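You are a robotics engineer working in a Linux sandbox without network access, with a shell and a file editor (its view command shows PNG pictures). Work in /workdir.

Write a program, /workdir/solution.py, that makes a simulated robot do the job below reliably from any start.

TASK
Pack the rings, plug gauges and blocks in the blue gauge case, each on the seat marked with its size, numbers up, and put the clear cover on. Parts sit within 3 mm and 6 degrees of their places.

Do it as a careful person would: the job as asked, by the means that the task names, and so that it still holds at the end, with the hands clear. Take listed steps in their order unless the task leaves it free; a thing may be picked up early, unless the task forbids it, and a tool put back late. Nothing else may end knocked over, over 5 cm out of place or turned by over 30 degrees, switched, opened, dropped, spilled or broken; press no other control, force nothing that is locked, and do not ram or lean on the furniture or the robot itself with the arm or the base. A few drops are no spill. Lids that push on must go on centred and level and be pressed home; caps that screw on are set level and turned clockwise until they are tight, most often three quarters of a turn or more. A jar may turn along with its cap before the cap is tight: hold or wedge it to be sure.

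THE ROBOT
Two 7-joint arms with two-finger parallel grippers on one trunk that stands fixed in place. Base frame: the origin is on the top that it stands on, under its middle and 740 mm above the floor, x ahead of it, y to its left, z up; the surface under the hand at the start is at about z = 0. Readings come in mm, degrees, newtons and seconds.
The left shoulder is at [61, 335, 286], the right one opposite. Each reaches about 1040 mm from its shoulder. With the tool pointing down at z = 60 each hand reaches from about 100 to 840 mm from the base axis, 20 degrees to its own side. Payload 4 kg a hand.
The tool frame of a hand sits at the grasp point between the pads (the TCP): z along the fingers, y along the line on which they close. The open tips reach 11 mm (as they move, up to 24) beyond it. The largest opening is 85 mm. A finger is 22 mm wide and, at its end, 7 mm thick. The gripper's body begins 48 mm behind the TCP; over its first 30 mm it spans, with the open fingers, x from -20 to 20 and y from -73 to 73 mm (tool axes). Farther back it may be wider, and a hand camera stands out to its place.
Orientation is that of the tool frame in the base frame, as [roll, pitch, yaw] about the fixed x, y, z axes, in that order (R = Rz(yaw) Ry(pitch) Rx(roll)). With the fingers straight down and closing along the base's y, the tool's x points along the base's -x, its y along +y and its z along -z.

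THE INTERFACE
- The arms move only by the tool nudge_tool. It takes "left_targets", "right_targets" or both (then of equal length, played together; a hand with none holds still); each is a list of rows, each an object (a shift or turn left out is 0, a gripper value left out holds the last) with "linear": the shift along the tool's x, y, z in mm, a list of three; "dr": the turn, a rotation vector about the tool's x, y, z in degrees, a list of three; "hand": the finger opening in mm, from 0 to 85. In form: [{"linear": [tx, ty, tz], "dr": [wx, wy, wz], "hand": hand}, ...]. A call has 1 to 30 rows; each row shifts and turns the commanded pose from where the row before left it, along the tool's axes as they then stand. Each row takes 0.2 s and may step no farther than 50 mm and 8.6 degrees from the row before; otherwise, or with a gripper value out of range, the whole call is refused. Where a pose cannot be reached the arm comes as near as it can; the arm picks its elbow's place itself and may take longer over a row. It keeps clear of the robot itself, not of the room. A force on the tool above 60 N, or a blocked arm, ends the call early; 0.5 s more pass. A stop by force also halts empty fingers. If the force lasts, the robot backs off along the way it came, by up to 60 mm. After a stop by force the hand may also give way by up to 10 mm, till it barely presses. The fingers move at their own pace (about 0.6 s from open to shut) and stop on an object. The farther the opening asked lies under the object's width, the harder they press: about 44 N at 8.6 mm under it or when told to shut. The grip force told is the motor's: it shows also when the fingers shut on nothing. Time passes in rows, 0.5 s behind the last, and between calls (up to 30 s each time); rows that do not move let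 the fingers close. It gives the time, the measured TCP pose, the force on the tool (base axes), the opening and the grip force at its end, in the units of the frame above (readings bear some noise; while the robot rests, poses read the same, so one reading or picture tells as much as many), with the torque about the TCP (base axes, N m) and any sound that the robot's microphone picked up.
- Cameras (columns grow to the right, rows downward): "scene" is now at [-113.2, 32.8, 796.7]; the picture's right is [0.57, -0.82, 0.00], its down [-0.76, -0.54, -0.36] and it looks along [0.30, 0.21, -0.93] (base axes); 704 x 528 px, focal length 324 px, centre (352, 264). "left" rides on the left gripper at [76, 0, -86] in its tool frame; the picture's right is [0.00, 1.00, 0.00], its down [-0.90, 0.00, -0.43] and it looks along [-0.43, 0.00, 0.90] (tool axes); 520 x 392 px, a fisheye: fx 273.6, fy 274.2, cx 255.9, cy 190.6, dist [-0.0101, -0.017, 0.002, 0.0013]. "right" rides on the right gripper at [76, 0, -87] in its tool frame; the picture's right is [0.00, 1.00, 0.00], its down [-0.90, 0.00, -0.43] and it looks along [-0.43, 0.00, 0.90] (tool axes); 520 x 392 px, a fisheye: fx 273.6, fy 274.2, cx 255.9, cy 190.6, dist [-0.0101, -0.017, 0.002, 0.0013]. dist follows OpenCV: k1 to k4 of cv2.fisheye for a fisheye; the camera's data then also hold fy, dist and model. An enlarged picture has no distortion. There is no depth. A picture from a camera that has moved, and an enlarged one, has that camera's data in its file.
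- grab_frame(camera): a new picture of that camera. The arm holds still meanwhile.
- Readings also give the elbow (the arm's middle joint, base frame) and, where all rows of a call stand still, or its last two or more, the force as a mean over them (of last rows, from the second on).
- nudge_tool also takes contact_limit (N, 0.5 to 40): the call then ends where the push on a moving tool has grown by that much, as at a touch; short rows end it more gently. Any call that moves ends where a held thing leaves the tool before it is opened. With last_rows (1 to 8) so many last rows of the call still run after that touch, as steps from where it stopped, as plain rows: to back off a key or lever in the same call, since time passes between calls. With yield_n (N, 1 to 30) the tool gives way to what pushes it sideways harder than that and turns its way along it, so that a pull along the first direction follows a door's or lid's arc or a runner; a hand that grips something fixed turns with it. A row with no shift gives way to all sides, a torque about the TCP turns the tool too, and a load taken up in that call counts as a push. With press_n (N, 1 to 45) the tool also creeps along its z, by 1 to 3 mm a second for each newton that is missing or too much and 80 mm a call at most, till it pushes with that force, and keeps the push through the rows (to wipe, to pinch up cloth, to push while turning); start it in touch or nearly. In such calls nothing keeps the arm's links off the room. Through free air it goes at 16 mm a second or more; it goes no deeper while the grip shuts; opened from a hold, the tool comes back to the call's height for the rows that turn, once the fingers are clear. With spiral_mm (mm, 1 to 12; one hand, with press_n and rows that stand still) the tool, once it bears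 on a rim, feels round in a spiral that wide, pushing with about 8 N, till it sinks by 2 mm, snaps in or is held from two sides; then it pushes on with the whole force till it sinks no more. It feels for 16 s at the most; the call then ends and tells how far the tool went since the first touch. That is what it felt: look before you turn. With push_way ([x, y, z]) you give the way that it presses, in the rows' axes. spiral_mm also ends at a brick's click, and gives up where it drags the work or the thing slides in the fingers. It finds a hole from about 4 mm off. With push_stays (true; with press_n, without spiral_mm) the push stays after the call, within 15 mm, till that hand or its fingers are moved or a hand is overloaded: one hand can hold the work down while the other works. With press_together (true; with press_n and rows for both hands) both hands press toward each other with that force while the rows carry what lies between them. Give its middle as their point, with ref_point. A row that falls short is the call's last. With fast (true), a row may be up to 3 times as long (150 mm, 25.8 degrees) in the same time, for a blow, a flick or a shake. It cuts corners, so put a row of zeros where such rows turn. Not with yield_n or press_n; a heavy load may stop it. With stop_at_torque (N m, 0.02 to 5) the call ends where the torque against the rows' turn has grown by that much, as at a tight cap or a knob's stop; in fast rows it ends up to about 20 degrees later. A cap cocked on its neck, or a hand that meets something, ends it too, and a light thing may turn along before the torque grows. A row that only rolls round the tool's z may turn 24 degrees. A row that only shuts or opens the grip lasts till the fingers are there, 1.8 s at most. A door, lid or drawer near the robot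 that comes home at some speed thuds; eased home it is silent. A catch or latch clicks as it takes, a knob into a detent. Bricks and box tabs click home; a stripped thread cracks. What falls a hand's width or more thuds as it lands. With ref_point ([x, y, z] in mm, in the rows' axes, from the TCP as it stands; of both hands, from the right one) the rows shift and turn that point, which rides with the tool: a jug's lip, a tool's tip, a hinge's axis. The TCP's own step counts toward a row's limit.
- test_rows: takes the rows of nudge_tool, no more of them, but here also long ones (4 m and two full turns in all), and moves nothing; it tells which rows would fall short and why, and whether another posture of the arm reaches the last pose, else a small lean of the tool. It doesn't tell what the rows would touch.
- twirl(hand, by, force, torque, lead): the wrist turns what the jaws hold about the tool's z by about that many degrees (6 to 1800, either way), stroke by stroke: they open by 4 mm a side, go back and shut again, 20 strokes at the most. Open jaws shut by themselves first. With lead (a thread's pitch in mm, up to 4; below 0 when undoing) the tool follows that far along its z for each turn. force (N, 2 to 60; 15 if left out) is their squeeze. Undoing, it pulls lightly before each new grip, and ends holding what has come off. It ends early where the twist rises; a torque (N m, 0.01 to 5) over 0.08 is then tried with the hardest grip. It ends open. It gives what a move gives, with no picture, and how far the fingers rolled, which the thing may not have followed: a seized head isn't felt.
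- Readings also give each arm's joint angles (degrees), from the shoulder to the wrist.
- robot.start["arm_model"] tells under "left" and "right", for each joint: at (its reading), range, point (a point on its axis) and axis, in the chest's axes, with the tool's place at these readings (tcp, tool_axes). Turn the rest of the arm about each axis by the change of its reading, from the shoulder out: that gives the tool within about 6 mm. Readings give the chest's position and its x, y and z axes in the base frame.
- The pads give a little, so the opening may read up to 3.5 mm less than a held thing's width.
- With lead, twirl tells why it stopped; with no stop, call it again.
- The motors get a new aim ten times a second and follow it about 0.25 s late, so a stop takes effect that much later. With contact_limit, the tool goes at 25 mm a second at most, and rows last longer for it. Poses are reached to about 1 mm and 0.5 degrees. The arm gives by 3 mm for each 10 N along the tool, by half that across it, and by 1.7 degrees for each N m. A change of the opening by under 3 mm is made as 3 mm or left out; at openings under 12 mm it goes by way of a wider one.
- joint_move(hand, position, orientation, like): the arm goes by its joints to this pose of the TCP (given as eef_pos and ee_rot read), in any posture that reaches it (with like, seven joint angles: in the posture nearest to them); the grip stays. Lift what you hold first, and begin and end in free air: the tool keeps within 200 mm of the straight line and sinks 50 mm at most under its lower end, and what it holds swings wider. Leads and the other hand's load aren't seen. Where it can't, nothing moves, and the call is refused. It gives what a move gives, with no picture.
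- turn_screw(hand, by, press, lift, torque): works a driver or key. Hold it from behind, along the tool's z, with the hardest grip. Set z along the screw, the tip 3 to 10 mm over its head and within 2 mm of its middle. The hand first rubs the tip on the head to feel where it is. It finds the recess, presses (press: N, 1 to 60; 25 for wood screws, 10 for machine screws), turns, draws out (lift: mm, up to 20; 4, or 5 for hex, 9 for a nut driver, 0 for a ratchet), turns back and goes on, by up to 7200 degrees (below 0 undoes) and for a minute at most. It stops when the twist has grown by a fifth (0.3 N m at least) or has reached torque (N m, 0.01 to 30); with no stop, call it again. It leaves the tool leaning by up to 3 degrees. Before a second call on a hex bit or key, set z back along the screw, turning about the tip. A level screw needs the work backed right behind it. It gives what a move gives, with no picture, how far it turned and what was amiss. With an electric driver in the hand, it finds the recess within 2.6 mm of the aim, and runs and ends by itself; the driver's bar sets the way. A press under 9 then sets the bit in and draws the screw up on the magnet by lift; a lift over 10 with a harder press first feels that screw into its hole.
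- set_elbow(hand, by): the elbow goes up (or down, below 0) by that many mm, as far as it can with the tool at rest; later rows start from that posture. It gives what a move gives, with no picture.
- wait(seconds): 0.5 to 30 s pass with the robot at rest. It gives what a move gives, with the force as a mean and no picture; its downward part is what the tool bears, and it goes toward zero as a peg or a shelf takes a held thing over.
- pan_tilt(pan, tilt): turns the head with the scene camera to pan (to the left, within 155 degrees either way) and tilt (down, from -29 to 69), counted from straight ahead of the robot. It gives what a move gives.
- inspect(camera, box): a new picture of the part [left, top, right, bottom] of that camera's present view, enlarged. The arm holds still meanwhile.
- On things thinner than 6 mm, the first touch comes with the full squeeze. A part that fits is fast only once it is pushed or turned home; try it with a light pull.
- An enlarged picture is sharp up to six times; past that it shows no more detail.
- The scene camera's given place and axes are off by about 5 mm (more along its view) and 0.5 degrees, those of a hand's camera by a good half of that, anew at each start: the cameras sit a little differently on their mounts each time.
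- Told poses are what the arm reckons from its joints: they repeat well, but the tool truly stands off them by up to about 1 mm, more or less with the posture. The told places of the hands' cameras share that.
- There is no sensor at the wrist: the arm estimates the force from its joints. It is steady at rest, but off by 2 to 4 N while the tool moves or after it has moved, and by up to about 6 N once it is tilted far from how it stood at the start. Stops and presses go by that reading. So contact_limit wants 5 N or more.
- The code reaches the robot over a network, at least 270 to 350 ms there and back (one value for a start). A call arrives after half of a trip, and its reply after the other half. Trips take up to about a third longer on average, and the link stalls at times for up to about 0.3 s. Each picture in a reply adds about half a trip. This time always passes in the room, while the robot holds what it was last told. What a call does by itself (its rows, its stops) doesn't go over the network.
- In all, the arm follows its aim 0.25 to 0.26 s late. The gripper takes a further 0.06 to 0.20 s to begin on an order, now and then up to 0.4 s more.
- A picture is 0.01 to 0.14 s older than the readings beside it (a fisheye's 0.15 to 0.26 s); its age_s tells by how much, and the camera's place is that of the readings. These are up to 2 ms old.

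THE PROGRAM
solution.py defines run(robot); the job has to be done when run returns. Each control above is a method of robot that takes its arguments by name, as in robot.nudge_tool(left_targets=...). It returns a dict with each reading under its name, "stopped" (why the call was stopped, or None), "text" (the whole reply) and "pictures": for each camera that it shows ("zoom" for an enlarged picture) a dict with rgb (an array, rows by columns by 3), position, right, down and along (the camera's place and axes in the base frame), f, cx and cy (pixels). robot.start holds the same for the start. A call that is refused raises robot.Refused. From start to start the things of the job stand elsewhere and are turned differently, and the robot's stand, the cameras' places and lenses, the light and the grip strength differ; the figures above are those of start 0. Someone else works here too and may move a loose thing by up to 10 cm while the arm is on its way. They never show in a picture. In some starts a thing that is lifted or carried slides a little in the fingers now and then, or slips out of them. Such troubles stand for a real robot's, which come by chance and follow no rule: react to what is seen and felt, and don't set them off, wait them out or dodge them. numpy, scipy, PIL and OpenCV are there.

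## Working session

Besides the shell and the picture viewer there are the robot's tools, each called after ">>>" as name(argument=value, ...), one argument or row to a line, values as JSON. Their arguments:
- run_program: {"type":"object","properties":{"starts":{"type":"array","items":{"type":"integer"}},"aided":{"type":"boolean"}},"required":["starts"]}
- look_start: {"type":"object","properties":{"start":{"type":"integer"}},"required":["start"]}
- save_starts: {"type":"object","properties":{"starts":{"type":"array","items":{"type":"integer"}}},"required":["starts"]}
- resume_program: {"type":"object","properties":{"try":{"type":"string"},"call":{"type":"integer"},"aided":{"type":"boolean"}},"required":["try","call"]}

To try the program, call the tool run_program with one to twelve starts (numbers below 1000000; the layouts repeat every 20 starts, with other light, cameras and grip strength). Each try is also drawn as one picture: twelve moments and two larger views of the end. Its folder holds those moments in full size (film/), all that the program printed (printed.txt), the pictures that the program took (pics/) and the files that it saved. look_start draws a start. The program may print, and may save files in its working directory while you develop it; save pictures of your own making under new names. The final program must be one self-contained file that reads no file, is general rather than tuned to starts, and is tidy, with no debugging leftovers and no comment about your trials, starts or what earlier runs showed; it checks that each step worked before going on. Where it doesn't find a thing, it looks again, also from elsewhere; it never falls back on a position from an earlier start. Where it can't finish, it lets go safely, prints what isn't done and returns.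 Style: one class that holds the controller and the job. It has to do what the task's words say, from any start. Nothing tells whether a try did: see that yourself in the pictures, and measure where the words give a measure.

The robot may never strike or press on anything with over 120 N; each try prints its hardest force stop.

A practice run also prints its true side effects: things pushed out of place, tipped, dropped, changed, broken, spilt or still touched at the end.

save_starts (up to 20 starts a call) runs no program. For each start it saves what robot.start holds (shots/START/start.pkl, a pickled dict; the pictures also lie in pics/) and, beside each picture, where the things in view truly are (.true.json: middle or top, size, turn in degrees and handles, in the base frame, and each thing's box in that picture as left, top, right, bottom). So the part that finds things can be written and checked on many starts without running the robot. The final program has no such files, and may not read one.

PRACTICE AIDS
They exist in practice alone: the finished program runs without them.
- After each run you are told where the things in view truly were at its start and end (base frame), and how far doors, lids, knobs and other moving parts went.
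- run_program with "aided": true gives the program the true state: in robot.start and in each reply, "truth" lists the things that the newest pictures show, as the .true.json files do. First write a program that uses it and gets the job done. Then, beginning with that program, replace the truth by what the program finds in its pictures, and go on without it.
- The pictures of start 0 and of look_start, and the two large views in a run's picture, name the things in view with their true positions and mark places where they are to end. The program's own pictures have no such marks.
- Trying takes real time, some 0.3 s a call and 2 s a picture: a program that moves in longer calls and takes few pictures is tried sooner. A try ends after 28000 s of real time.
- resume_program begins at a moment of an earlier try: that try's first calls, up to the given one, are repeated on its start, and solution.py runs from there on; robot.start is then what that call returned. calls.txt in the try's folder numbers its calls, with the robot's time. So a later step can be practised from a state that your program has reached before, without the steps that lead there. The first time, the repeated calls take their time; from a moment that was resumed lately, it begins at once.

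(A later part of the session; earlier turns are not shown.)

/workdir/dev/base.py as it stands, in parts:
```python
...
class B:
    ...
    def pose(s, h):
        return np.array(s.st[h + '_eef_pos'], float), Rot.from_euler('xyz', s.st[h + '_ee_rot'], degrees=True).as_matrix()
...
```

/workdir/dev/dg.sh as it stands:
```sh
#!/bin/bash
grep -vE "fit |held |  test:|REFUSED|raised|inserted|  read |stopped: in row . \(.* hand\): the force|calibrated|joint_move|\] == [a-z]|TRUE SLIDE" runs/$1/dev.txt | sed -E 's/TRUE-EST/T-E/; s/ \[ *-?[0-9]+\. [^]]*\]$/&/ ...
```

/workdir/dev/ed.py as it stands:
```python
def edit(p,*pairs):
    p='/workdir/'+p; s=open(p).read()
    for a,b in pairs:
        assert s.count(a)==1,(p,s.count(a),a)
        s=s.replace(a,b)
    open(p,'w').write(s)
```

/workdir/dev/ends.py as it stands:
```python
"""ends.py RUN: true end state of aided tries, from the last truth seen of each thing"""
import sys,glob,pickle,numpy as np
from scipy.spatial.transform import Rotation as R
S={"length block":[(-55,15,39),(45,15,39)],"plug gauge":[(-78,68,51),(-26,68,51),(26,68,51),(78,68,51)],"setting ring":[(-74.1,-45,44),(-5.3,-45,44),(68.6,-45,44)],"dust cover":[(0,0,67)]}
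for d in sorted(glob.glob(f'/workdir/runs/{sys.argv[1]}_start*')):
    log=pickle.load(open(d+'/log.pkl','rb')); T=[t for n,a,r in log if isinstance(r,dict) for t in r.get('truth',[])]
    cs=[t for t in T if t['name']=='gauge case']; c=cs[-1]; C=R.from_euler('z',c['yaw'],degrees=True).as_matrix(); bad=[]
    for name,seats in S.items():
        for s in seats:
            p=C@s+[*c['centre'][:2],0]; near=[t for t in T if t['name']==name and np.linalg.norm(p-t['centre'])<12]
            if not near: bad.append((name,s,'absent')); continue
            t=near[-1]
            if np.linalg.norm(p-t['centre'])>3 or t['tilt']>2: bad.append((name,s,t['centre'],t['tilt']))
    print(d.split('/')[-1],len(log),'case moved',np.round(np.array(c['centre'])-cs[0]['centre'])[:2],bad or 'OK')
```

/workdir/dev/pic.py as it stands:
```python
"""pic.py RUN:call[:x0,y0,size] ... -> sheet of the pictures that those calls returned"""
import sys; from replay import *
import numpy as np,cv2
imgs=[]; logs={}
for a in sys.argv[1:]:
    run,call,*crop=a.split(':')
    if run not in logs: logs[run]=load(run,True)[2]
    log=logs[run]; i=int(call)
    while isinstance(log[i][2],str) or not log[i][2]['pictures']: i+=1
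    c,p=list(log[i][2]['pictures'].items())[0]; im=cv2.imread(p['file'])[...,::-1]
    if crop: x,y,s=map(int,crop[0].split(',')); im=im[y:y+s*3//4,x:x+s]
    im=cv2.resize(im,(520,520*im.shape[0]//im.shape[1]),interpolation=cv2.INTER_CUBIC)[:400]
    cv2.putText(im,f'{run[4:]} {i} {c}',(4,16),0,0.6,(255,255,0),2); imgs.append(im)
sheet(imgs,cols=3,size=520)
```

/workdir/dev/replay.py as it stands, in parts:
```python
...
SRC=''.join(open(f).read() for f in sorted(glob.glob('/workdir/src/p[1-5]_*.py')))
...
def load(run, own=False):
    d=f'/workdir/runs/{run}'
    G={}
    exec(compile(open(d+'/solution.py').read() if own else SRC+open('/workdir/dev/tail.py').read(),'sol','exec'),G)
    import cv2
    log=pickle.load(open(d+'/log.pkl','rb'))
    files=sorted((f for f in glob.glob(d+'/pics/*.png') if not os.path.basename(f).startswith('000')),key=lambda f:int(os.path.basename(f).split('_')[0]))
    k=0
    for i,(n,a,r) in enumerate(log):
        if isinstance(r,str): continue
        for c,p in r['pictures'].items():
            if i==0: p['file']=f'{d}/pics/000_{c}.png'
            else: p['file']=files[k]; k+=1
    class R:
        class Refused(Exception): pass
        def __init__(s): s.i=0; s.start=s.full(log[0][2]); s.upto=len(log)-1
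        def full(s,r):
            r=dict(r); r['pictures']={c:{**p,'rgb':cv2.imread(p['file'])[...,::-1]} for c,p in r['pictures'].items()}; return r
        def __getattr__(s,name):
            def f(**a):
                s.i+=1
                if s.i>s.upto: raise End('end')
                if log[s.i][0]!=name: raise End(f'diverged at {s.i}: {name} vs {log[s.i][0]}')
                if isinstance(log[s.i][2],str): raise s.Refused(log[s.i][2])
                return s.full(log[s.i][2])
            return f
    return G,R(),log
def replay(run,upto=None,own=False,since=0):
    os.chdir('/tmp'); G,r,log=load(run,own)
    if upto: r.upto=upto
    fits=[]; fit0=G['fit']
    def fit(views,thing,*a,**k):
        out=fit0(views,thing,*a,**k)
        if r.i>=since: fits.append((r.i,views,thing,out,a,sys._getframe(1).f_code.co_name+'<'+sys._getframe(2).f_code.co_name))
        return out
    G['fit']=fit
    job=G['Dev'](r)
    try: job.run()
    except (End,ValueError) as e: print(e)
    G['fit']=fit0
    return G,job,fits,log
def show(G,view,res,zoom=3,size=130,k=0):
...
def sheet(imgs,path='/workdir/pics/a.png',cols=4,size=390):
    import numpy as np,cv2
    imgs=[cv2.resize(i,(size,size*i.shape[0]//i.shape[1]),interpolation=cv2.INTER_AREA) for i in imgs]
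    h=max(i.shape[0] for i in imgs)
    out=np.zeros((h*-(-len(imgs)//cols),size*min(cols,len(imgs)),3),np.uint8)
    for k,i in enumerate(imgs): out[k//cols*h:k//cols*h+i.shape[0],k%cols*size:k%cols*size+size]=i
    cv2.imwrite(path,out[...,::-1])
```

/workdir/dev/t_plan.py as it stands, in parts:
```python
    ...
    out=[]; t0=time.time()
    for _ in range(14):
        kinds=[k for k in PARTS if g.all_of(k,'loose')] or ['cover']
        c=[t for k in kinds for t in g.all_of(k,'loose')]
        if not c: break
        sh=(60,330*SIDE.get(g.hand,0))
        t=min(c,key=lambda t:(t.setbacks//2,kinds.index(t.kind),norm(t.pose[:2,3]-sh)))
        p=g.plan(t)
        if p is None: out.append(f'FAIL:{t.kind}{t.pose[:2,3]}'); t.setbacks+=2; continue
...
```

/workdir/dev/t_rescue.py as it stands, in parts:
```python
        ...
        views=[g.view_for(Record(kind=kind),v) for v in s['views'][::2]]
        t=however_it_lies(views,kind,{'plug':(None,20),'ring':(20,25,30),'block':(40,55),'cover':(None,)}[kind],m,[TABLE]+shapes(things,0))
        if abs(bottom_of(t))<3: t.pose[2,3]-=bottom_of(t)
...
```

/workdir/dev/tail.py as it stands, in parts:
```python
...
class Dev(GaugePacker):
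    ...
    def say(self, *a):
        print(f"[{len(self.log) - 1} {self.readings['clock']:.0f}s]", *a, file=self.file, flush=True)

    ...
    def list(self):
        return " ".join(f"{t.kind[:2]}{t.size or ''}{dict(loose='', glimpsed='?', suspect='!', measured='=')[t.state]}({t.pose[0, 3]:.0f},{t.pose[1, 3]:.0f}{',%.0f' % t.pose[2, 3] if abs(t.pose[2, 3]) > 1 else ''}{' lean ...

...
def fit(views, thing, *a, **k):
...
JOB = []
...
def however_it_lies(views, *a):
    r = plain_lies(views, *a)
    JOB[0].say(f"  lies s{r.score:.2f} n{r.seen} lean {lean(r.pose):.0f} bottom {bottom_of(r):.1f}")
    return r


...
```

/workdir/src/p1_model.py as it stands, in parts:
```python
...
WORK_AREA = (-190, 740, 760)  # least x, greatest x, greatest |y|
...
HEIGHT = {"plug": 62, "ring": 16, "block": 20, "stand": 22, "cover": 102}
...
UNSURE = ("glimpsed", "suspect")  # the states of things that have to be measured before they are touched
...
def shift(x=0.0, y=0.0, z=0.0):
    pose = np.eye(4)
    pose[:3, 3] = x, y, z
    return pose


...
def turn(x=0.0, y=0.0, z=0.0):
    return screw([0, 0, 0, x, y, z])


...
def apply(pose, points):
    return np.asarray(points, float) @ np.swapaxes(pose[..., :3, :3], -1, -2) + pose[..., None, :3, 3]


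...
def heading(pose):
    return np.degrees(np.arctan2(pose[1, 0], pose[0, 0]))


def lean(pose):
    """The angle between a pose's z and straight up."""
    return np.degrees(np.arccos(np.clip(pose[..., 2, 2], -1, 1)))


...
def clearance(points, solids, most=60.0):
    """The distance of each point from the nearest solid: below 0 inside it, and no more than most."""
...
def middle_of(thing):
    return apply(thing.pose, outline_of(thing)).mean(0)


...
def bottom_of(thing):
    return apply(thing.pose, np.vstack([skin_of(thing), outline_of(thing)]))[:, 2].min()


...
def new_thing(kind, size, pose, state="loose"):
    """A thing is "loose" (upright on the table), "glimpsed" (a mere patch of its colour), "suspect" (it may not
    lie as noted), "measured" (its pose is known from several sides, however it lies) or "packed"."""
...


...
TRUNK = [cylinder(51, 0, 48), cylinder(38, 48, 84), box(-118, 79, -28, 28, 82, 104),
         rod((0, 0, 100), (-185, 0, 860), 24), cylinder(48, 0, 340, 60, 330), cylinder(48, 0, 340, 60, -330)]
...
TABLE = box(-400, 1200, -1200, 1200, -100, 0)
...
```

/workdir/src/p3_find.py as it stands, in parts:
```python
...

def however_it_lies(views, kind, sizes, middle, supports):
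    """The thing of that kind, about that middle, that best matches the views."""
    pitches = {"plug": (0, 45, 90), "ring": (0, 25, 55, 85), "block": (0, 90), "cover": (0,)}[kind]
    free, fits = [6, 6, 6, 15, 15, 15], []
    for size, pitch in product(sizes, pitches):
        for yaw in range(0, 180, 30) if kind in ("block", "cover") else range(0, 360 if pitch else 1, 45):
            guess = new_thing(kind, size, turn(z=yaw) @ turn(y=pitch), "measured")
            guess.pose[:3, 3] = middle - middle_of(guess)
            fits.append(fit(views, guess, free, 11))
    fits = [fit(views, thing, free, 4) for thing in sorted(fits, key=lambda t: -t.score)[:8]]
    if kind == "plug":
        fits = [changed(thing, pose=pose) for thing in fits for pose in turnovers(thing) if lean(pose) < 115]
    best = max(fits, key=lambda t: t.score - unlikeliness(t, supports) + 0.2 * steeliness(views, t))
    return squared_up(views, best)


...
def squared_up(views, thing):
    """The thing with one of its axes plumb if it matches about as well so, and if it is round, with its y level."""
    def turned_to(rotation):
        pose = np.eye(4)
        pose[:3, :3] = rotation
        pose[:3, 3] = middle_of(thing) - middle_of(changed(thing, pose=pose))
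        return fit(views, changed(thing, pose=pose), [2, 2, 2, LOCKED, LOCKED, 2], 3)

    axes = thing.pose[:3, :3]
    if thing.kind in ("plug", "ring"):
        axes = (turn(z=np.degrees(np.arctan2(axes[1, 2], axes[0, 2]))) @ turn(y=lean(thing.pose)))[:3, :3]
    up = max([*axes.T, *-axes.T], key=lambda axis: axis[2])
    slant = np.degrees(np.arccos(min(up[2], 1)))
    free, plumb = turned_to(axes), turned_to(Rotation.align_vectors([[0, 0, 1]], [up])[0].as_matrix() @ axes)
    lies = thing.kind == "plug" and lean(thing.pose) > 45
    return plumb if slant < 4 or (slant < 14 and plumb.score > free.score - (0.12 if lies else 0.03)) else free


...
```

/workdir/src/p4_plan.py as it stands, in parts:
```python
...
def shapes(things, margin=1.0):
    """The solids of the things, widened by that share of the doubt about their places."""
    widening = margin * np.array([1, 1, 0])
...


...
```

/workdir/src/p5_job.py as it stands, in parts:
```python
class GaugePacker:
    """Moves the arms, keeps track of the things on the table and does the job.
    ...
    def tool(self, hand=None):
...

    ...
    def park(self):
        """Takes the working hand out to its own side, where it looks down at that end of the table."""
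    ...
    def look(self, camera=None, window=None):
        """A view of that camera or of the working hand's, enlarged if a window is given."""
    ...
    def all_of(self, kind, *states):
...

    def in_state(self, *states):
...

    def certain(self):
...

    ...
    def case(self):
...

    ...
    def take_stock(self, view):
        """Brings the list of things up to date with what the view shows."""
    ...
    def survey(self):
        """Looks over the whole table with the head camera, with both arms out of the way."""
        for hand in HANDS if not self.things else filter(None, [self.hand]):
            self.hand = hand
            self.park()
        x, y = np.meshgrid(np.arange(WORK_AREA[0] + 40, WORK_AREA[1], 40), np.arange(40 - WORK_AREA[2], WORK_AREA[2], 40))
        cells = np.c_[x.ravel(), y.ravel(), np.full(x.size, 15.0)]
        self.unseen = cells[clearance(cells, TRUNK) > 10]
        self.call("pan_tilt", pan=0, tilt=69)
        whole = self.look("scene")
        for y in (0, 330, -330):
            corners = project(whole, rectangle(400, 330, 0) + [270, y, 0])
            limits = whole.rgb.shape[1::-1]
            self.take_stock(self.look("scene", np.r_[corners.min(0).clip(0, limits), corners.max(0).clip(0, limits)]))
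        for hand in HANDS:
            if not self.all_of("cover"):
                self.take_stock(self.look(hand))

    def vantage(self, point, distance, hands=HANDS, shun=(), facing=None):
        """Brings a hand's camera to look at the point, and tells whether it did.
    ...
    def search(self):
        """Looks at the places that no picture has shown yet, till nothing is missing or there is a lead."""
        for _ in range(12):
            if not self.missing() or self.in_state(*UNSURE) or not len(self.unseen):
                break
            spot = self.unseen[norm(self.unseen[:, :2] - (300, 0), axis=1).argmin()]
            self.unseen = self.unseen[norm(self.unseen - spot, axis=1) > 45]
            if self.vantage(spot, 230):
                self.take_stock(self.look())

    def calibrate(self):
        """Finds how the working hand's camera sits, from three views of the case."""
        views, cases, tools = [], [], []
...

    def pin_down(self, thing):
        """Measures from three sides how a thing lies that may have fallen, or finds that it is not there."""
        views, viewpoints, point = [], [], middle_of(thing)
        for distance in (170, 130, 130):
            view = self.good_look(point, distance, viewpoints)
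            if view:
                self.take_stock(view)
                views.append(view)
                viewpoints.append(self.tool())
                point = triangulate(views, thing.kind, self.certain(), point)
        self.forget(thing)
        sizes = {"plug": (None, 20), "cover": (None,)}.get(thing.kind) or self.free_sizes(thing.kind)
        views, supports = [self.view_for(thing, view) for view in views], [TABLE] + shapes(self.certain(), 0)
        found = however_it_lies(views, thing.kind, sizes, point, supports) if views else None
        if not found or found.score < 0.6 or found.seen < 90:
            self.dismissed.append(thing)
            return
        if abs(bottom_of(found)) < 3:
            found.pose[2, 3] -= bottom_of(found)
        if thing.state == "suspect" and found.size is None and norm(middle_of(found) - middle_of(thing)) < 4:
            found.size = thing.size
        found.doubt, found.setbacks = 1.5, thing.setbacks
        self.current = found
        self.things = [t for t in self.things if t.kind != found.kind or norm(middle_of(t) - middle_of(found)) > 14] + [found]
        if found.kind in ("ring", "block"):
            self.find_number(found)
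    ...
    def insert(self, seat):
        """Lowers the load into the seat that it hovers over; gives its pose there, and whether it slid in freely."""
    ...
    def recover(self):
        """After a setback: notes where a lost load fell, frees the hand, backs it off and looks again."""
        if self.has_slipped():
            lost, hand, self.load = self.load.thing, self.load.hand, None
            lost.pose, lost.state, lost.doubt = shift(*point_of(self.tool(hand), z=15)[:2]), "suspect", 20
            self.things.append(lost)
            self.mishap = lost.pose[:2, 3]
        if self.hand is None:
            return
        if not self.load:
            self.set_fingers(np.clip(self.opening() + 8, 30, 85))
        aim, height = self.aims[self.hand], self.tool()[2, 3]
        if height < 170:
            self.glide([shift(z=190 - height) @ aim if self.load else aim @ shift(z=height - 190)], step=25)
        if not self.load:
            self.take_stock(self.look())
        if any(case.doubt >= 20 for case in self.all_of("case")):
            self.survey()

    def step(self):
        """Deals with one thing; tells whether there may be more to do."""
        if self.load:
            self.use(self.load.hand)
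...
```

```bash
cd /workdir; python3 dev/ends.py 019; echo; dev/dg.sh 019_start26 150 | awk '/DROP cover/{f=1} f' | head -24; echo; dev/dg.sh 019_start34 150 | head -36
```

```text
019_start12 471 case moved [0. 0.] OK
019_start21 450 case moved [0. 0.] OK
019_start23 478 case moved [0. 0.] OK
019_start26 840 case moved [0. 0.] [('dust cover', (0, 0, 67), 'absent')]
019_start29 719 case moved [0. 0.] OK
019_start34 854 case moved [0. 0.] [('length block', (45, 15, 39), 'absent'), ('dust cover', (0, 0, 67), 'absent')]
019_start37 708 case moved [0. 0.] OK
019_start38 447 case moved [0. 0.] OK

[647] DROP cover None [457. 392. 183.]
[647] SETBACK the cover slipped out of the fingers
[649] recovered co!(457,392) co?(436,450)
[649] == PIN cover None suspect [457. 392. 91.]
[659] lies s0.41 n554 lean 0 bottom 10.6
[659] PINNED dismissed
[659] == PIN cover None glimpsed [436. 450. 91.]
[669] lies s0.43 n558 lean 0 bottom 10.3
[669] PINNED dismissed
[669] == PIN cover None glimpsed [353. 335. 91.]
[678] lies s0.07 n481 lean 0 bottom -1.2
[678] PINNED dismissed
[678] == PIN cover None glimpsed [423. 450. 91.]
[687] lies s0.45 n558 lean 0 bottom 9.6
[687] PINNED dismissed
[687] == PIN cover None glimpsed [356. 350. 91.]
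[697] lies s0.05 n487 lean 0 bottom 3.0
[697] PINNED dismissed
[706] survey
[724] search co?(148,-386)
[724] == PIN cover None glimpsed [ 148. -386. 91.]
[733] lies s0.00 n498 lean 0 bottom 0.0
[733] PINNED dismissed
[743] survey

[11] survey
[78] search
[105] SETBACK the left camera got no good views of the case
[107] recovered bl55!(262,214)
[107] == PIN block 55 suspect [262. 214. 20.]
[131] lies s0.98 n270 lean 0 bottom -0.3
[134] number True lean 0
[134] PINNED block 55 measured s0.98 n270 [263. 211. 0.] T-E [0.4, -0.6, -0.0] tilt 0 (est 0.0) dyaw 0.0
[141] lined up block 55 left tilt 15>15 w20 to 0 cost 1.5 direct True
[149] DROP block 55 [365. 5. 125.]
[149] SETBACK the block slipped out of the fingers
[152] recovered bl55!(364,4)
[152] == PIN block 55 suspect [364. 4. 20.]
[161] lies s0.47 n104 lean 12 bottom -9.5
[161] PINNED dismissed
[168] survey
[171] search bl40?(416,90)
[171] == PIN block 40 glimpsed [416. 90. 20.]
[180] lies s0.07 n270 lean 0 bottom 1.9
[180] PINNED dismissed
[187] survey
[190] search bl40?(416,90)
[190] == PIN block 40 glimpsed [416. 90. 20.]
[199] lies s0.08 n270 lean 0 bottom 1.6
[199] PINNED dismissed
[206] survey
[239] search bl40?(-166,-114)
[239] == PIN block 40 glimpsed [-166. -114. 20.]
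[258] lies s0.23 n265 lean 50 bottom 109.8
[258] PINNED dismissed
[268] survey
[304] search bl40?(-166,-114)
[304] == PIN block 40 glimpsed [-166. -114. 20.]
[316] lies s0.24 n264 lean 50 bottom 108.7
[316] PINNED dismissed
[326] survey
```

```bash
cd /workdir && sed -n '1,200p' runs/019_start34/dev.txt | awk -F'[][ ]' '$2>=11 && $2<=107' | sed -E 's/  +/ /g' | cut -c1-210 | awk 'NR<6 || !/test:|raised|REFUSED/ || NR%4==0' | head -24; cd dev; python3 pic.py 019_start26:653 019_start26:656 019_start26:659 019_start34:155 019_start34:158 019_start34:161 019_start34:84 019_start34:95 019_start34:104
```

```text
[11 12s] survey ca(261,-245) st(367,20) bl55(261,213) bl40(66,-70) ri30(492,16) ri25(419,-248) ri20(151,37) pl20(251,-85) pl(293,-27) pl(223,42) pl(414,160)
[26 42s] raised 18
[41 71s] raised 18
[41 71s] raised 32
[44 81s] joint_move [149. 46. 7. 72. 18. 95. 34.] [148. 46. 5. 72. 19. 95. 32.]
[49 83s] raised 18
[54 88s] REFUSED joint_move it found no way there; nothing moved
[57 88s] test: left hand would fall short: row 2, 3, 4, 5 (row 2: the arm would meet the robot's body; short by 11.0 mm and 3.0 degrees; another posture of the arm reaches the last pose)
[61 92s] raised 18
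[66 95s] REFUSED joint_move it found no way there; nothing moved
[69 95s] test: left hand would fall short: row 4, 5, 6, 7, 8, 9, 10 (row 4: the arm would meet the robot's body; short by 14.0 mm and 10.0 degrees; another posture of the arm reaches the last pose)
[74 99s] test: left hand would fall short: row 3, 4, 5 (row 3: the arm would meet the robot's body; short by 9.0 mm and 3.0 degrees; another posture of the arm reaches the last pose)
[78 102s] REFUSED joint_move it found no way there; nothing moved
[78 102s] search ca(266,-248) st(369,15) bl55(262,214) bl40(70,-71) ri30(494,11) ri25(420,-252) ri20(154,36) pl20(255,-88) pl(293,-27) pl(227,37) pl(426,156)
[78 102s] == block 55 loose [262. 214. 0.]
[80 102s] test: left hand would fall short: row 1 (row 1: the arm would meet the robot's body; short by 344.0 mm and 54.0 degrees; another posture of the arm reaches the last pose)
[82 102s] raised 32
[87 107s] test: left hand would fall short: row 3, 4, 5, 6 (row 3: the arm would meet the robot's body; short by 114.0 mm and 26.0 degrees; another posture of the arm reaches the last pose)
[91 110s] test: left hand would fall short: row 3, 4, 5, 6 (row 3: the arm would meet the robot's body; short by 113.0 mm and 21.0 degrees; another posture of the arm reaches the last pose)
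[95 113s] raised 18
[100 117s] REFUSED joint_move it found no way there; nothing moved
[102 117s] raised 32
[105 120s] SETBACK the left camera got no good views of the case
[107 121s] recovered ca(266,-248) st(369,15) bl55!(262,214) bl40(70,-71) ri30(494,11) ri25(420,-252) ri20(154,36) pl20(256,-89) pl(293,-27) pl(227,37) pl(427,156)
```

View /workdir/pics/a.png

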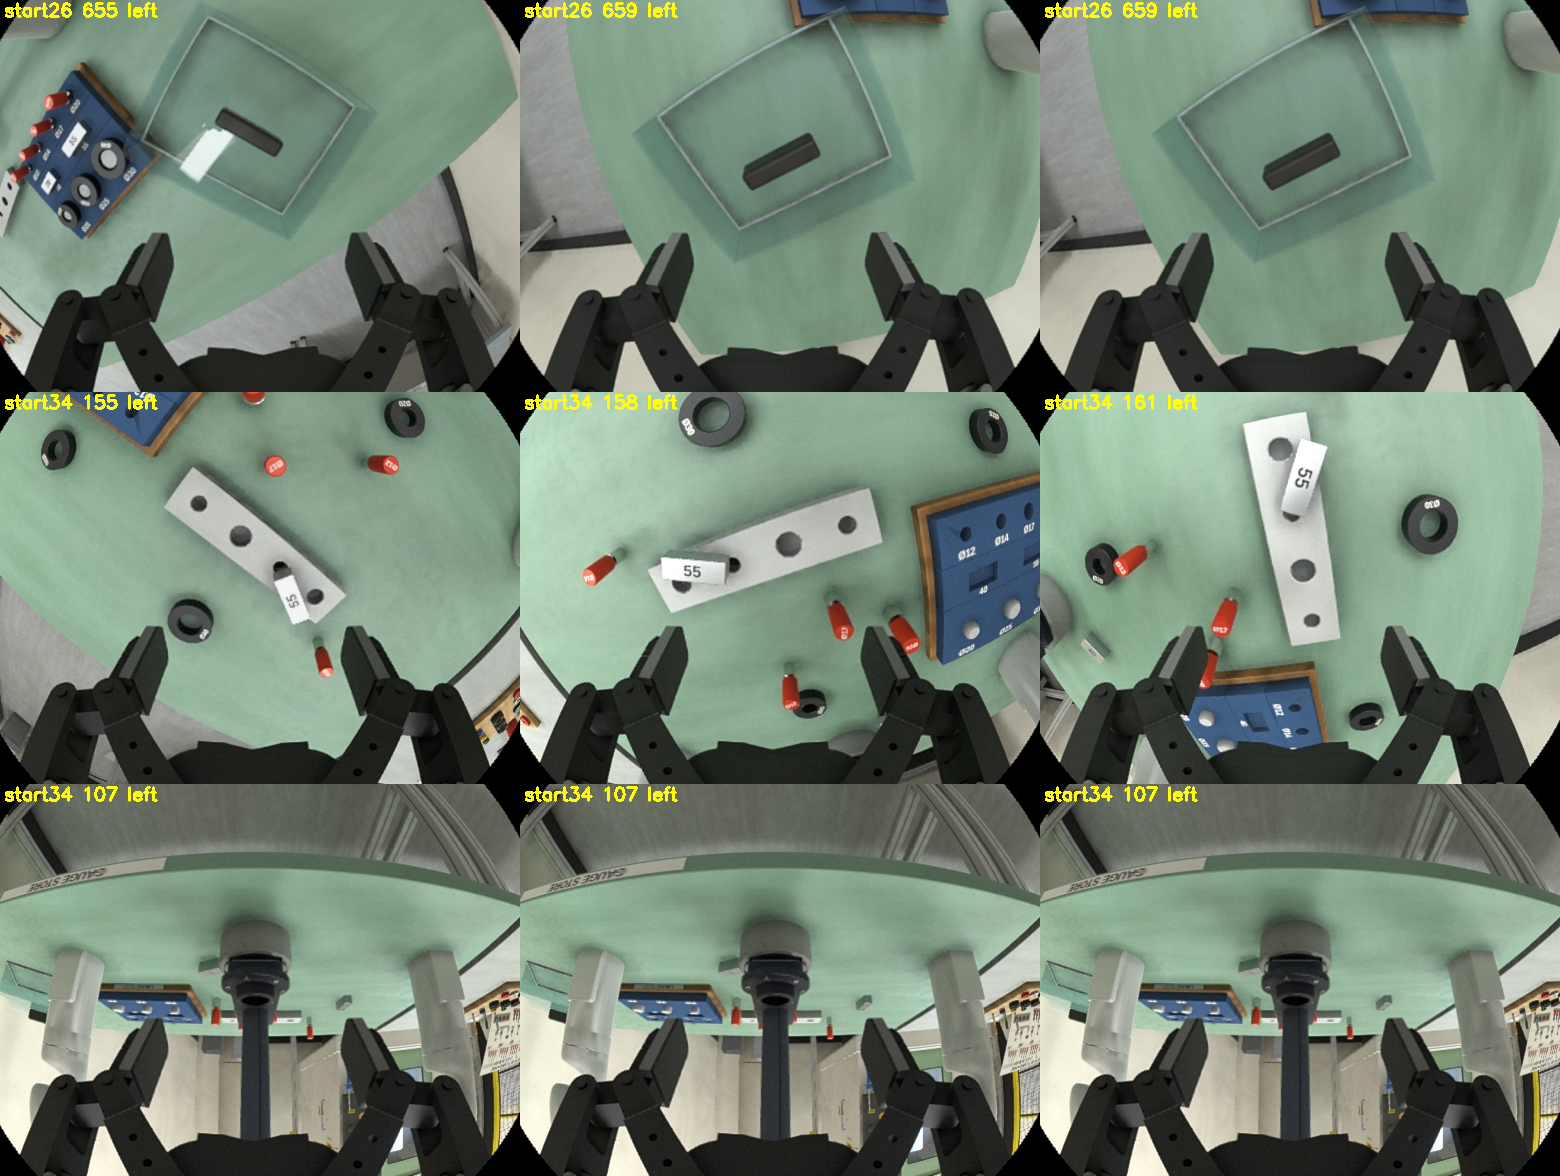

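```bash
cd /workdir && cat > /tmp/e.py <<'EOF'
import sys; sys.path.insert(0,'/workdir/dev')
from replay import *
import numpy as np,cv2,pickle
G,job,fits,log=replay('019_start34',12,own=True)
sel=[f for f in fits if f[3].kind=='cover' and f[3].pose[1,3]<-400]
print([(f[0],round(f[3].score,2),f[3].seen,f[3].pose[:2,3].round()) for f in sel])
ims=[cv2.imread(p['file'])[...,::-1] for i in (9,10,11) for p in log[i][2]['pictures'].values()]
sheet(ims+[show(G,f[1][0],f[3]) for f in sel if f[1][0].dist is not None][:1],cols=4,size=400)
G,job,fits,log=replay('019_start34',161,own=True,since=160)
pickle.dump((fits[0][1],job.things),open('/tmp/onstand.pkl','wb'))
EOF
cat > /tmp/e2.py <<'EOF'
import sys; sys.path.insert(0,'/workdir/dev')
from replay import *
G,job,fits,log=replay('019_start26',659,own=True,since=659)
f=[f for f in fits if len(f[1])==3]
pickle.dump((f[0][1],job.things,f[0][2]),open('/tmp/tiltcover.pkl','wb'))
EOF
sed -i 's/pickle.dump((fits\[0\]\[1\]/pickle.dump(([f for f in fits if len(f[1])==3][0][1]/' /tmp/e.py; python3 /tmp/e2.py > /tmp/o2.txt 2>&1 & python3 /tmp/e.py | grep -v Trying; wait; tail -1 /tmp/o2.txt
```

```text
end
[(11, np.float64(0.07), 156, array([ 200., -530.])), (11, np.float64(0.07), 147, array([ 179., -521.]))]
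diverged at 152: nudge_tool vs grab_frame
IndexError: list index out of rangeTraceback (most recent call last):
  File "/tmp/e.py", line 10, in <module>
    pickle.dump(([f for f in fits if len(f[1])==3][0][1],job.things),open('/tmp/onstand.pkl','wb'))
                 ~~~~~~~~~~~~~~~~~~~~~~~~~~~~~~~~~^^^
IndexError: list index out of range
```

View /workdir/pics/a.png

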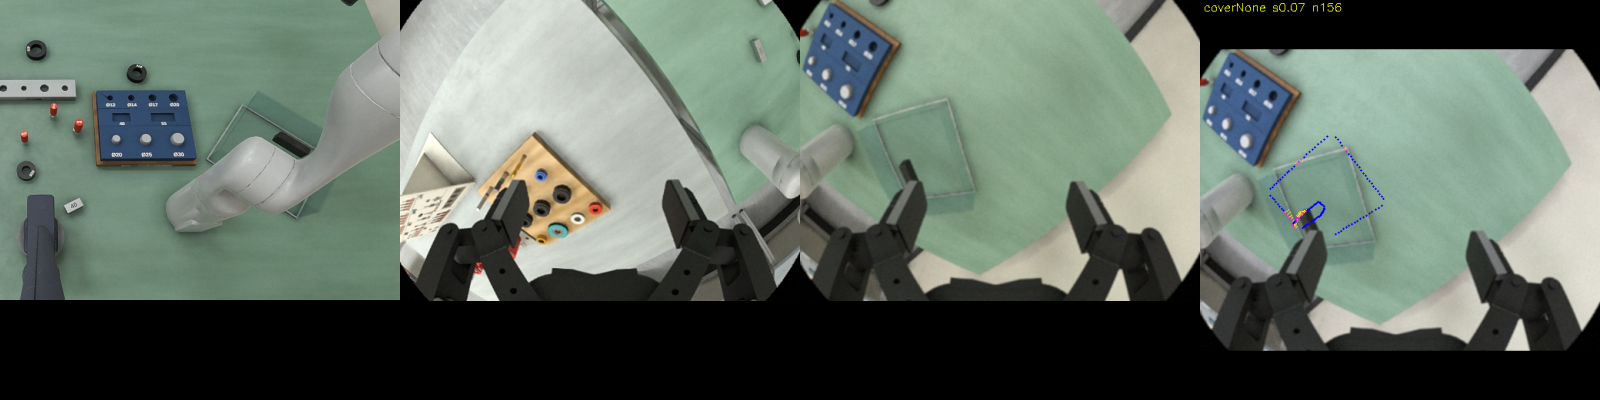

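```bash
cd /workdir && sed -i "s/job=G\['Dev'\](r)/job=G['KLASS'](r)/" dev/replay.py && python3 - <<'EOF'
import sys; sys.path.insert(0,'/workdir/dev')
from ed import edit
edit('src/p5_job.py',
('''        self.unseen = cells[clearance(cells, TRUNK) > 10]
''','''        room = np.minimum(clearance(cells, TRUNK, 100), cells[:, 0] - WORK_AREA[0])
        self.unseen = np.vstack([cells[room > 10], cells[room > 95] + [0, 0, 80]])  # the high ones for the cover's handle
'''),
('''        for _ in range(12):
            if not self.missing() or self.in_state(*UNSURE) or not len(self.unseen):
                break
            spot = self.unseen[norm(self.unseen[:, :2] - (300, 0), axis=1).argmin()]
''','''        for _ in range(14):
            missing, high = self.missing(), self.unseen[:, 2] > 50
            spots = self.unseen[high if "cover" in missing and high.any() else ~high & bool(missing - {"cover"})]
            if self.in_state(*UNSURE) or not len(spots):
                break
            spot = spots[norm(spots[:, :2] - (300, 0), axis=1).argmin()]
'''),
('''        found = however_it_lies(views, thing.kind, sizes, point, supports) if views else None
        if not found or found.score < 0.6 or found.seen < 90:
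            self.dismissed.append(thing)
            return
''','''        fits = (however_it_lies(views, thing.kind, sizes, middles, supports)
                for middles in ([point], self.hiding_places(thing)) if views and len(middles))
        found = next((t for t in fits if t and t.score > 0.6), None)
        if found is None:
            self.dismissed.append(thing)
            return
'''),
('''    def pin_down(self, thing):''','''    def hiding_places(self, thing):
        """Where near the thing's entry a block might lie on the stand, which is as grey as it is."""
        grid = list(product(range(-98, 99, 14), (-14, 0, 14), [HEIGHT["stand"] + HEIGHT["block"]]))
        places = [place for stand in self.all_of("stand") for place in apply(stand.pose, grid)]
        return [place for place in places if thing.kind == "block" and norm((place - middle_of(thing))[:2]) < 100]

    def pin_down(self, thing):'''))
edit('src/p3_find.py',
('''def however_it_lies(views, kind, sizes, middle, supports):
    """The thing of that kind, about that middle, that best matches the views."""
    pitches = {"plug": (0, 45, 90), "ring": (0, 25, 55, 85), "block": (0, 90), "cover": (0,)}[kind]
    free, fits = [6, 6, 6, 15, 15, 15], []
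    for size, pitch in product(sizes, pitches):
        for yaw in range(0, 180, 30) if kind in ("block", "cover") else range(0, 360 if pitch else 1, 45):
            guess = new_thing(kind, size, turn(z=yaw) @ turn(y=pitch), "measured")
            guess.pose[:3, 3] = middle - middle_of(guess)
            fits.append(fit(views, guess, free, 11))
    fits = [fit(views, thing, free, 4) for thing in sorted(fits, key=lambda t: -t.score)[:8]]
''','''def however_it_lies(views, kind, sizes, middles, supports):
    """The thing of that kind, about one of these middles, that best matches the views; None if they show none."""
    pitches = {"plug": (0, 45, 90), "ring": (0, 25, 55, 85), "block": (0, 90), "cover": (0,)}[kind]
    free, fits = [6, 6, 6, 15, 15, 15], []
    for middle, size, pitch in product(middles, sizes, pitches if len(middles) == 1 else [0]):
        for yaw in range(0, 180, 30) if kind in ("block", "cover") else range(0, 360 if pitch else 1, 45):
            guess = new_thing(kind, size, turn(z=yaw) @ turn(y=pitch), "measured")
            guess.pose[:3, 3] = middle - middle_of(guess)
            fits.append(fit(views, guess, free, 11))
    fits = [fit(views, thing, free, 4) for thing in sorted(fits, key=lambda t: -t.score * (t.seen >= 90))[:8]]
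'''),
('''    return squared_up(views, best)
''','''    return squared_up(views, best) if best.seen >= 90 else None
'''),
('''    lies = thing.kind == "plug" and lean(thing.pose) > 45
    return plumb if slant < 4 or (slant < 14 and plumb.score > free.score - (0.12 if lies else 0.03)) else free
''','''    bonus = 0.12 if slant < 4 or (thing.kind == "plug" and lean(thing.pose) > 45) else 0.03
    return plumb if slant < 14 and plumb.score + bonus > free.score else free
'''))
edit('dev/tail.py',('''    JOB[0].say(f"  lies s{r.score:.2f} n{r.seen} lean {lean(r.pose):.0f} bottom {bottom_of(r):.1f}")''','''    JOB[0].say(f"  lies s{r.score:.2f} n{r.seen} lean {lean(r.pose):.0f} bottom {bottom_of(r):.1f}" if r else "  lies none")'''))
edit('dev/t_rescue.py',("[kind],m,[TABLE]","[kind],[m],[TABLE]"))
EOF
sed -i '/^G,job,fits,log=replay(.019_start34.,12/,/^sheet/d' /tmp/e.py; python3 /tmp/e2.py > /tmp/o2.txt 2>&1 & python3 /tmp/e.py | grep -v Trying; wait; tail -1 /tmp/o2.txt
cat > /tmp/e3.py <<'EOF'
import sys; sys.path.insert(0,'/workdir/dev')
from replay import *
import numpy as np,pickle,time
G={}; exec(SRC,G); globals().update({k:v for k,v in G.items() if not k.startswith('__')})
views,things,guess=pickle.load(open('/tmp/tiltcover.pkl','rb'))
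t=however_it_lies(views,'cover',(None,),[middle_of(guess)],[TABLE]+shapes([t for t in things if t.state in('loose','packed')],0)); print(t.score,lean(t.pose),bottom_of(t),t.pose[:3,3])
views,things=pickle.load(open('/tmp/onstand.pkl','rb'))
g=GaugePacker.__new__(GaugePacker); g.things=things; t0=time.time()
pl=g.hiding_places(new_thing('block',55,shift(364,4)))
t=however_it_lies(views,'block',(40,55),pl,[TABLE]+shapes(g.certain(),0)); print(len(pl),time.time()-t0,t.size,t.score,lean(t.pose),bottom_of(t),t.pose[:3,3],heading(t.pose))
sheet([show(G,v,t,k=k) for k,v in enumerate(views)])
EOF
python3 /tmp/e3.py
```

```text
end
end
0.8025934155731697 3.9579448447127876 2.1153914546619923 [424.5131185  435.58304858  10.50162011]
42 14.95592713356018 55 0.793418812195977 1.2074182697257333e-06 21.887778640482487 [382.42068641  68.1936025   21.88777923] 63.41407321089599
```

View /workdir/pics/a.png

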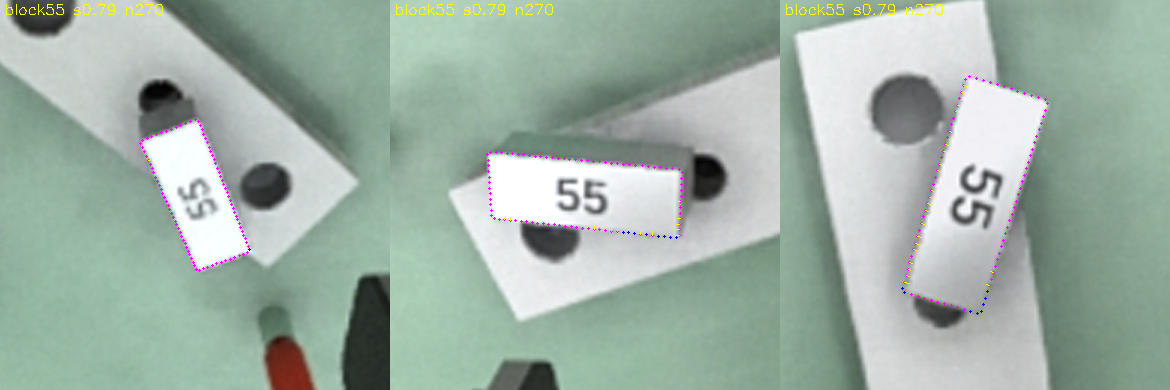

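```bash
cd /workdir && python3 - <<'EOF'
import sys; sys.path.insert(0,'/workdir/dev')
from ed import edit
edit('src/p5_job.py',
('''            if self.vantage(spot, 230):
                self.take_stock(self.look())
''','''            if self.vantage(spot, 230):
                self.take_stock(self.look())
        if self.hand and self.tool()[0, 3] < 100:  # from beside the trunk few ways lead on
            self.park()
'''),
('''        if any(case.doubt >= 20 for case in self.all_of("case")):
            self.survey()
''','''        if any(case.doubt >= 20 for case in self.all_of("case")):
            self.survey()
        elif self.current and self.current.setbacks in (2, 4, 6):  # begin afresh from a plain posture
            self.barred = []
            self.park()
'''))
EOF
python3 dev/t_ins.py 019 | cut -c1-170; grep -c PUSHED runs/019*/dev.txt | tr '\n' ' '; for d in runs/019_start*; do awk -v d=${d#runs/} '/lined up/{k=$5" "$6" "$7" "$9" "$10; n=0} /held s/{n++} /inserted/{ if(n>2) print d, $1, k, "aims", n}' $d/dev.txt; done;  grep -hE "NO PLAN|SETBACK" runs/019*/dev.txt | grep -v slipped | cut -d' ' -f3- | sort | uniq -c; grep -h "PINNED" runs/019*/dev.txt | grep -v dismissed | sed -E 's/  +/ /g' | awk '{print}' | python3 -c "
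import sys,re
for l in sys.stdin:
    m=re.search(r'TRUE-EST \[(.*?)\] tilt (\d+) \(est ([\d.]+)',l)
    if m and (max(map(abs,eval(m[1])))>2.2 or abs(int(m[2])-float(m[3]))>3): print(l.strip()[:150])
"; grep -h ASIDE runs/019*/dev.txt | sed -E 's/  +/ /g' | cut -c1-110
```

```text
('block', 40) 8 case frame [ 0.   -0.13] [0.5 0.6] tool frame [0.25 0.38] [0.43 0.48] foot [-0.4  0.4  0.7  0.8] F [-1.7  2.2  7.7]
('block', 55) 7 case frame [-0.71 -0.14] [0.88 0.64] tool frame [ 0.86 -0.28] [0.64 0.7 ] foot [-0.1  0.2  1.2  1.9] F [-0.5  1.5 10.3]
('plug', 12) 8 case frame [-0.38 -0.  ] [0.7 0.5] tool frame [ 0.37 -0.04] [0.7 0.5] foot [-0.2  0.6  0.7  0.9] F [1.2  3.65 7.2 ]
('plug', 14) 8 case frame [-1.    0.38] [0.5 0.7] tool frame [0.48 0.34] [0.92 0.83] foot [-0.5  0.5  1.   1.1] F [1.7  4.65 6.5 ]
('plug', 17) 8 case frame [-0.   -0.12] [0.5 0.6] tool frame [0.17 0.03] [0.32 0.7 ] foot [-0.1  0.4  0.9  1. ] F [1.2  4.25 5.7 ]
('plug', 20) 8 case frame [0.37 0.25] [0.48 0.66] tool frame [0.17 0.12] [0.56 0.72] foot [0.1 0.5 0.8 0.9] F [-2.3   2.75  6.3 ]
('ring', 20) 8 case frame [-0.65 -0.5 ] [0.43 0.71] tool frame [0.62 0.48] [0.68 0.53] foot [-0.2  0.6  1.5  1.7] F [-0.1   2.85  3.9 ]
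('ring', 25) 8 case frame [-0.07 -0.25] [0.99 0.66] tool frame [0.98 0.36] [0.41 0.48] foot [0.2 0.6 0.7 0.9] F [0.9 3.  4.8]
('ring', 30) 8 case frame [ 0.15 -1.12] [0.66 0.6 ] tool frame [1.19 0.26] [0.64 0.43] foot [0.3 0.6 0.8 0.9] F [-0.4  2.   3.7]
runs/019_start12/dev.txt:0 runs/019_start21/dev.txt:0 runs/019_start23/dev.txt:2 runs/019_start26/dev.txt:3 runs/019_start29/dev.txt:1 runs/019_start34/dev.txt:0 runs/019_start37/dev.txt:3 runs/019_start38/dev.txt:1 019_start26 [91 block 55 right 0>0 w55 aims 6
019_start26 [143 block 40 right 0>0 w20 aims 6
019_start26 [285 plug 20 right 0>0 w20 aims 6
019_start37 [220 block 55 right 30>30 w55 aims 8
019_start37 [702 cover None right 0>0 w18 aims 4
      1   NO PLAN block 13.900852359190774
      2 SETBACK the block shows no number on top
      1 SETBACK the left camera got no good views of the case
      1 SETBACK the ring shows no number on top
[163 248s] ASIDE loose [420. 0. 0.] TRUE-EST [2.0, -1.0, 0.0] tilt 0 (est 0.0)
[374 540s] ASIDE loose [380. 0. 0.] TRUE-EST [1.0, 2.0, 0.0] tilt 0 (est 0.0)
[86 144s] ASIDE measured [460. 80. 10.] TRUE-EST [0.6, 1.3, 0.0] tilt 90 (est 90.0) dyaw -1.0
[107 178s] ASIDE loose [560. 0. 0.] TRUE-EST [0.0, 0.0, 0.0] tilt 0 (est 0.0) dyaw 0.0
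[84 139s] ASIDE loose [ 420. -240. 0.] TRUE-EST [-1.0, 0.0, 0.0] tilt 0 (est 0.0) dyaw 0.0
[215 322s] ASIDE suspect [ 460. -100. 8.] TRUE-EST [-0.1, 0.1, 0.5] tilt 90 (est 90.0)
[247 380s] ASIDE loose [ 460. -100. 0.] TRUE-EST [2.0, 4.0, 0.0] tilt 0 (est 0.0)
[374 568s] ASIDE loose [ 400. -180. 0.] TRUE-EST [-1.0, 0.0, 0.0] tilt 0 (est 0.0)
[604 889s] ASIDE loose [500. 0. 0.] TRUE-EST [0.0, 0.0, 0.0] tilt 0 (est 0.0)
[144 219s] ASIDE measured [ 560. -180. 10.] TRUE-EST [0.0, 0.0, 0.0] tilt 90 (est 90.0) dyaw 0.0
[165 254s] ASIDE loose [ 560. -180. 0.] TRUE-EST [0.0, -1.0, 0.0] tilt 0 (est 0.0) dyaw 0.0
[383 561s] ASIDE suspect [360. -20. 22.] TRUE-EST [-2.9, 0.3, 0.5] tilt 90 (est 90.0)
[416 623s] ASIDE loose [360. -20. 0.] TRUE-EST [1.0, 2.0, 0.0] tilt 0 (est 0.0)
[565 829s] ASIDE suspect [500. 0. 25.] TRUE-EST [1.0, 0.0, 0.0] tilt 90 (est 90.0)
[614 922s] ASIDE loose [500. 0. 0.] TRUE-EST [0.0, 0.0, 0.0] tilt 0 (est 0.0)
[689 1023s] ASIDE loose [ 460. -120. 0.] TRUE-EST [0.0, 0.0, 0.0] tilt 0 (est 0.0) dyaw 0.0
[544 851s] ASIDE loose [ 500. -120. 0.] TRUE-EST [2.0, 0.0, 0.0] tilt 0 (est 0.0)
[655 1021s] ASIDE loose [ 500. -120. 0.] TRUE-EST [2.0, 6.0, 0.0] tilt 0 (est 0.0)
[387 566s] ASIDE suspect [560. 0. 8.] TRUE-EST [-0.2, 0.5, -0.5] tilt 90 (est 90.0)
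[429 652s] ASIDE loose [560. 0. 0.] TRUE-EST [1.0, -4.0, 0.0] tilt 0 (est 0.0)
[506 762s] ASIDE loose [560. 0. 0.] TRUE-EST [-1.0, 2.0, 0.0] tilt 0 (est 0.0)
[215 348s] ASIDE loose [540. 80. 0.] TRUE-EST [-2.0, -5.0, 0.0] tilt 0 (est 0.0)
```

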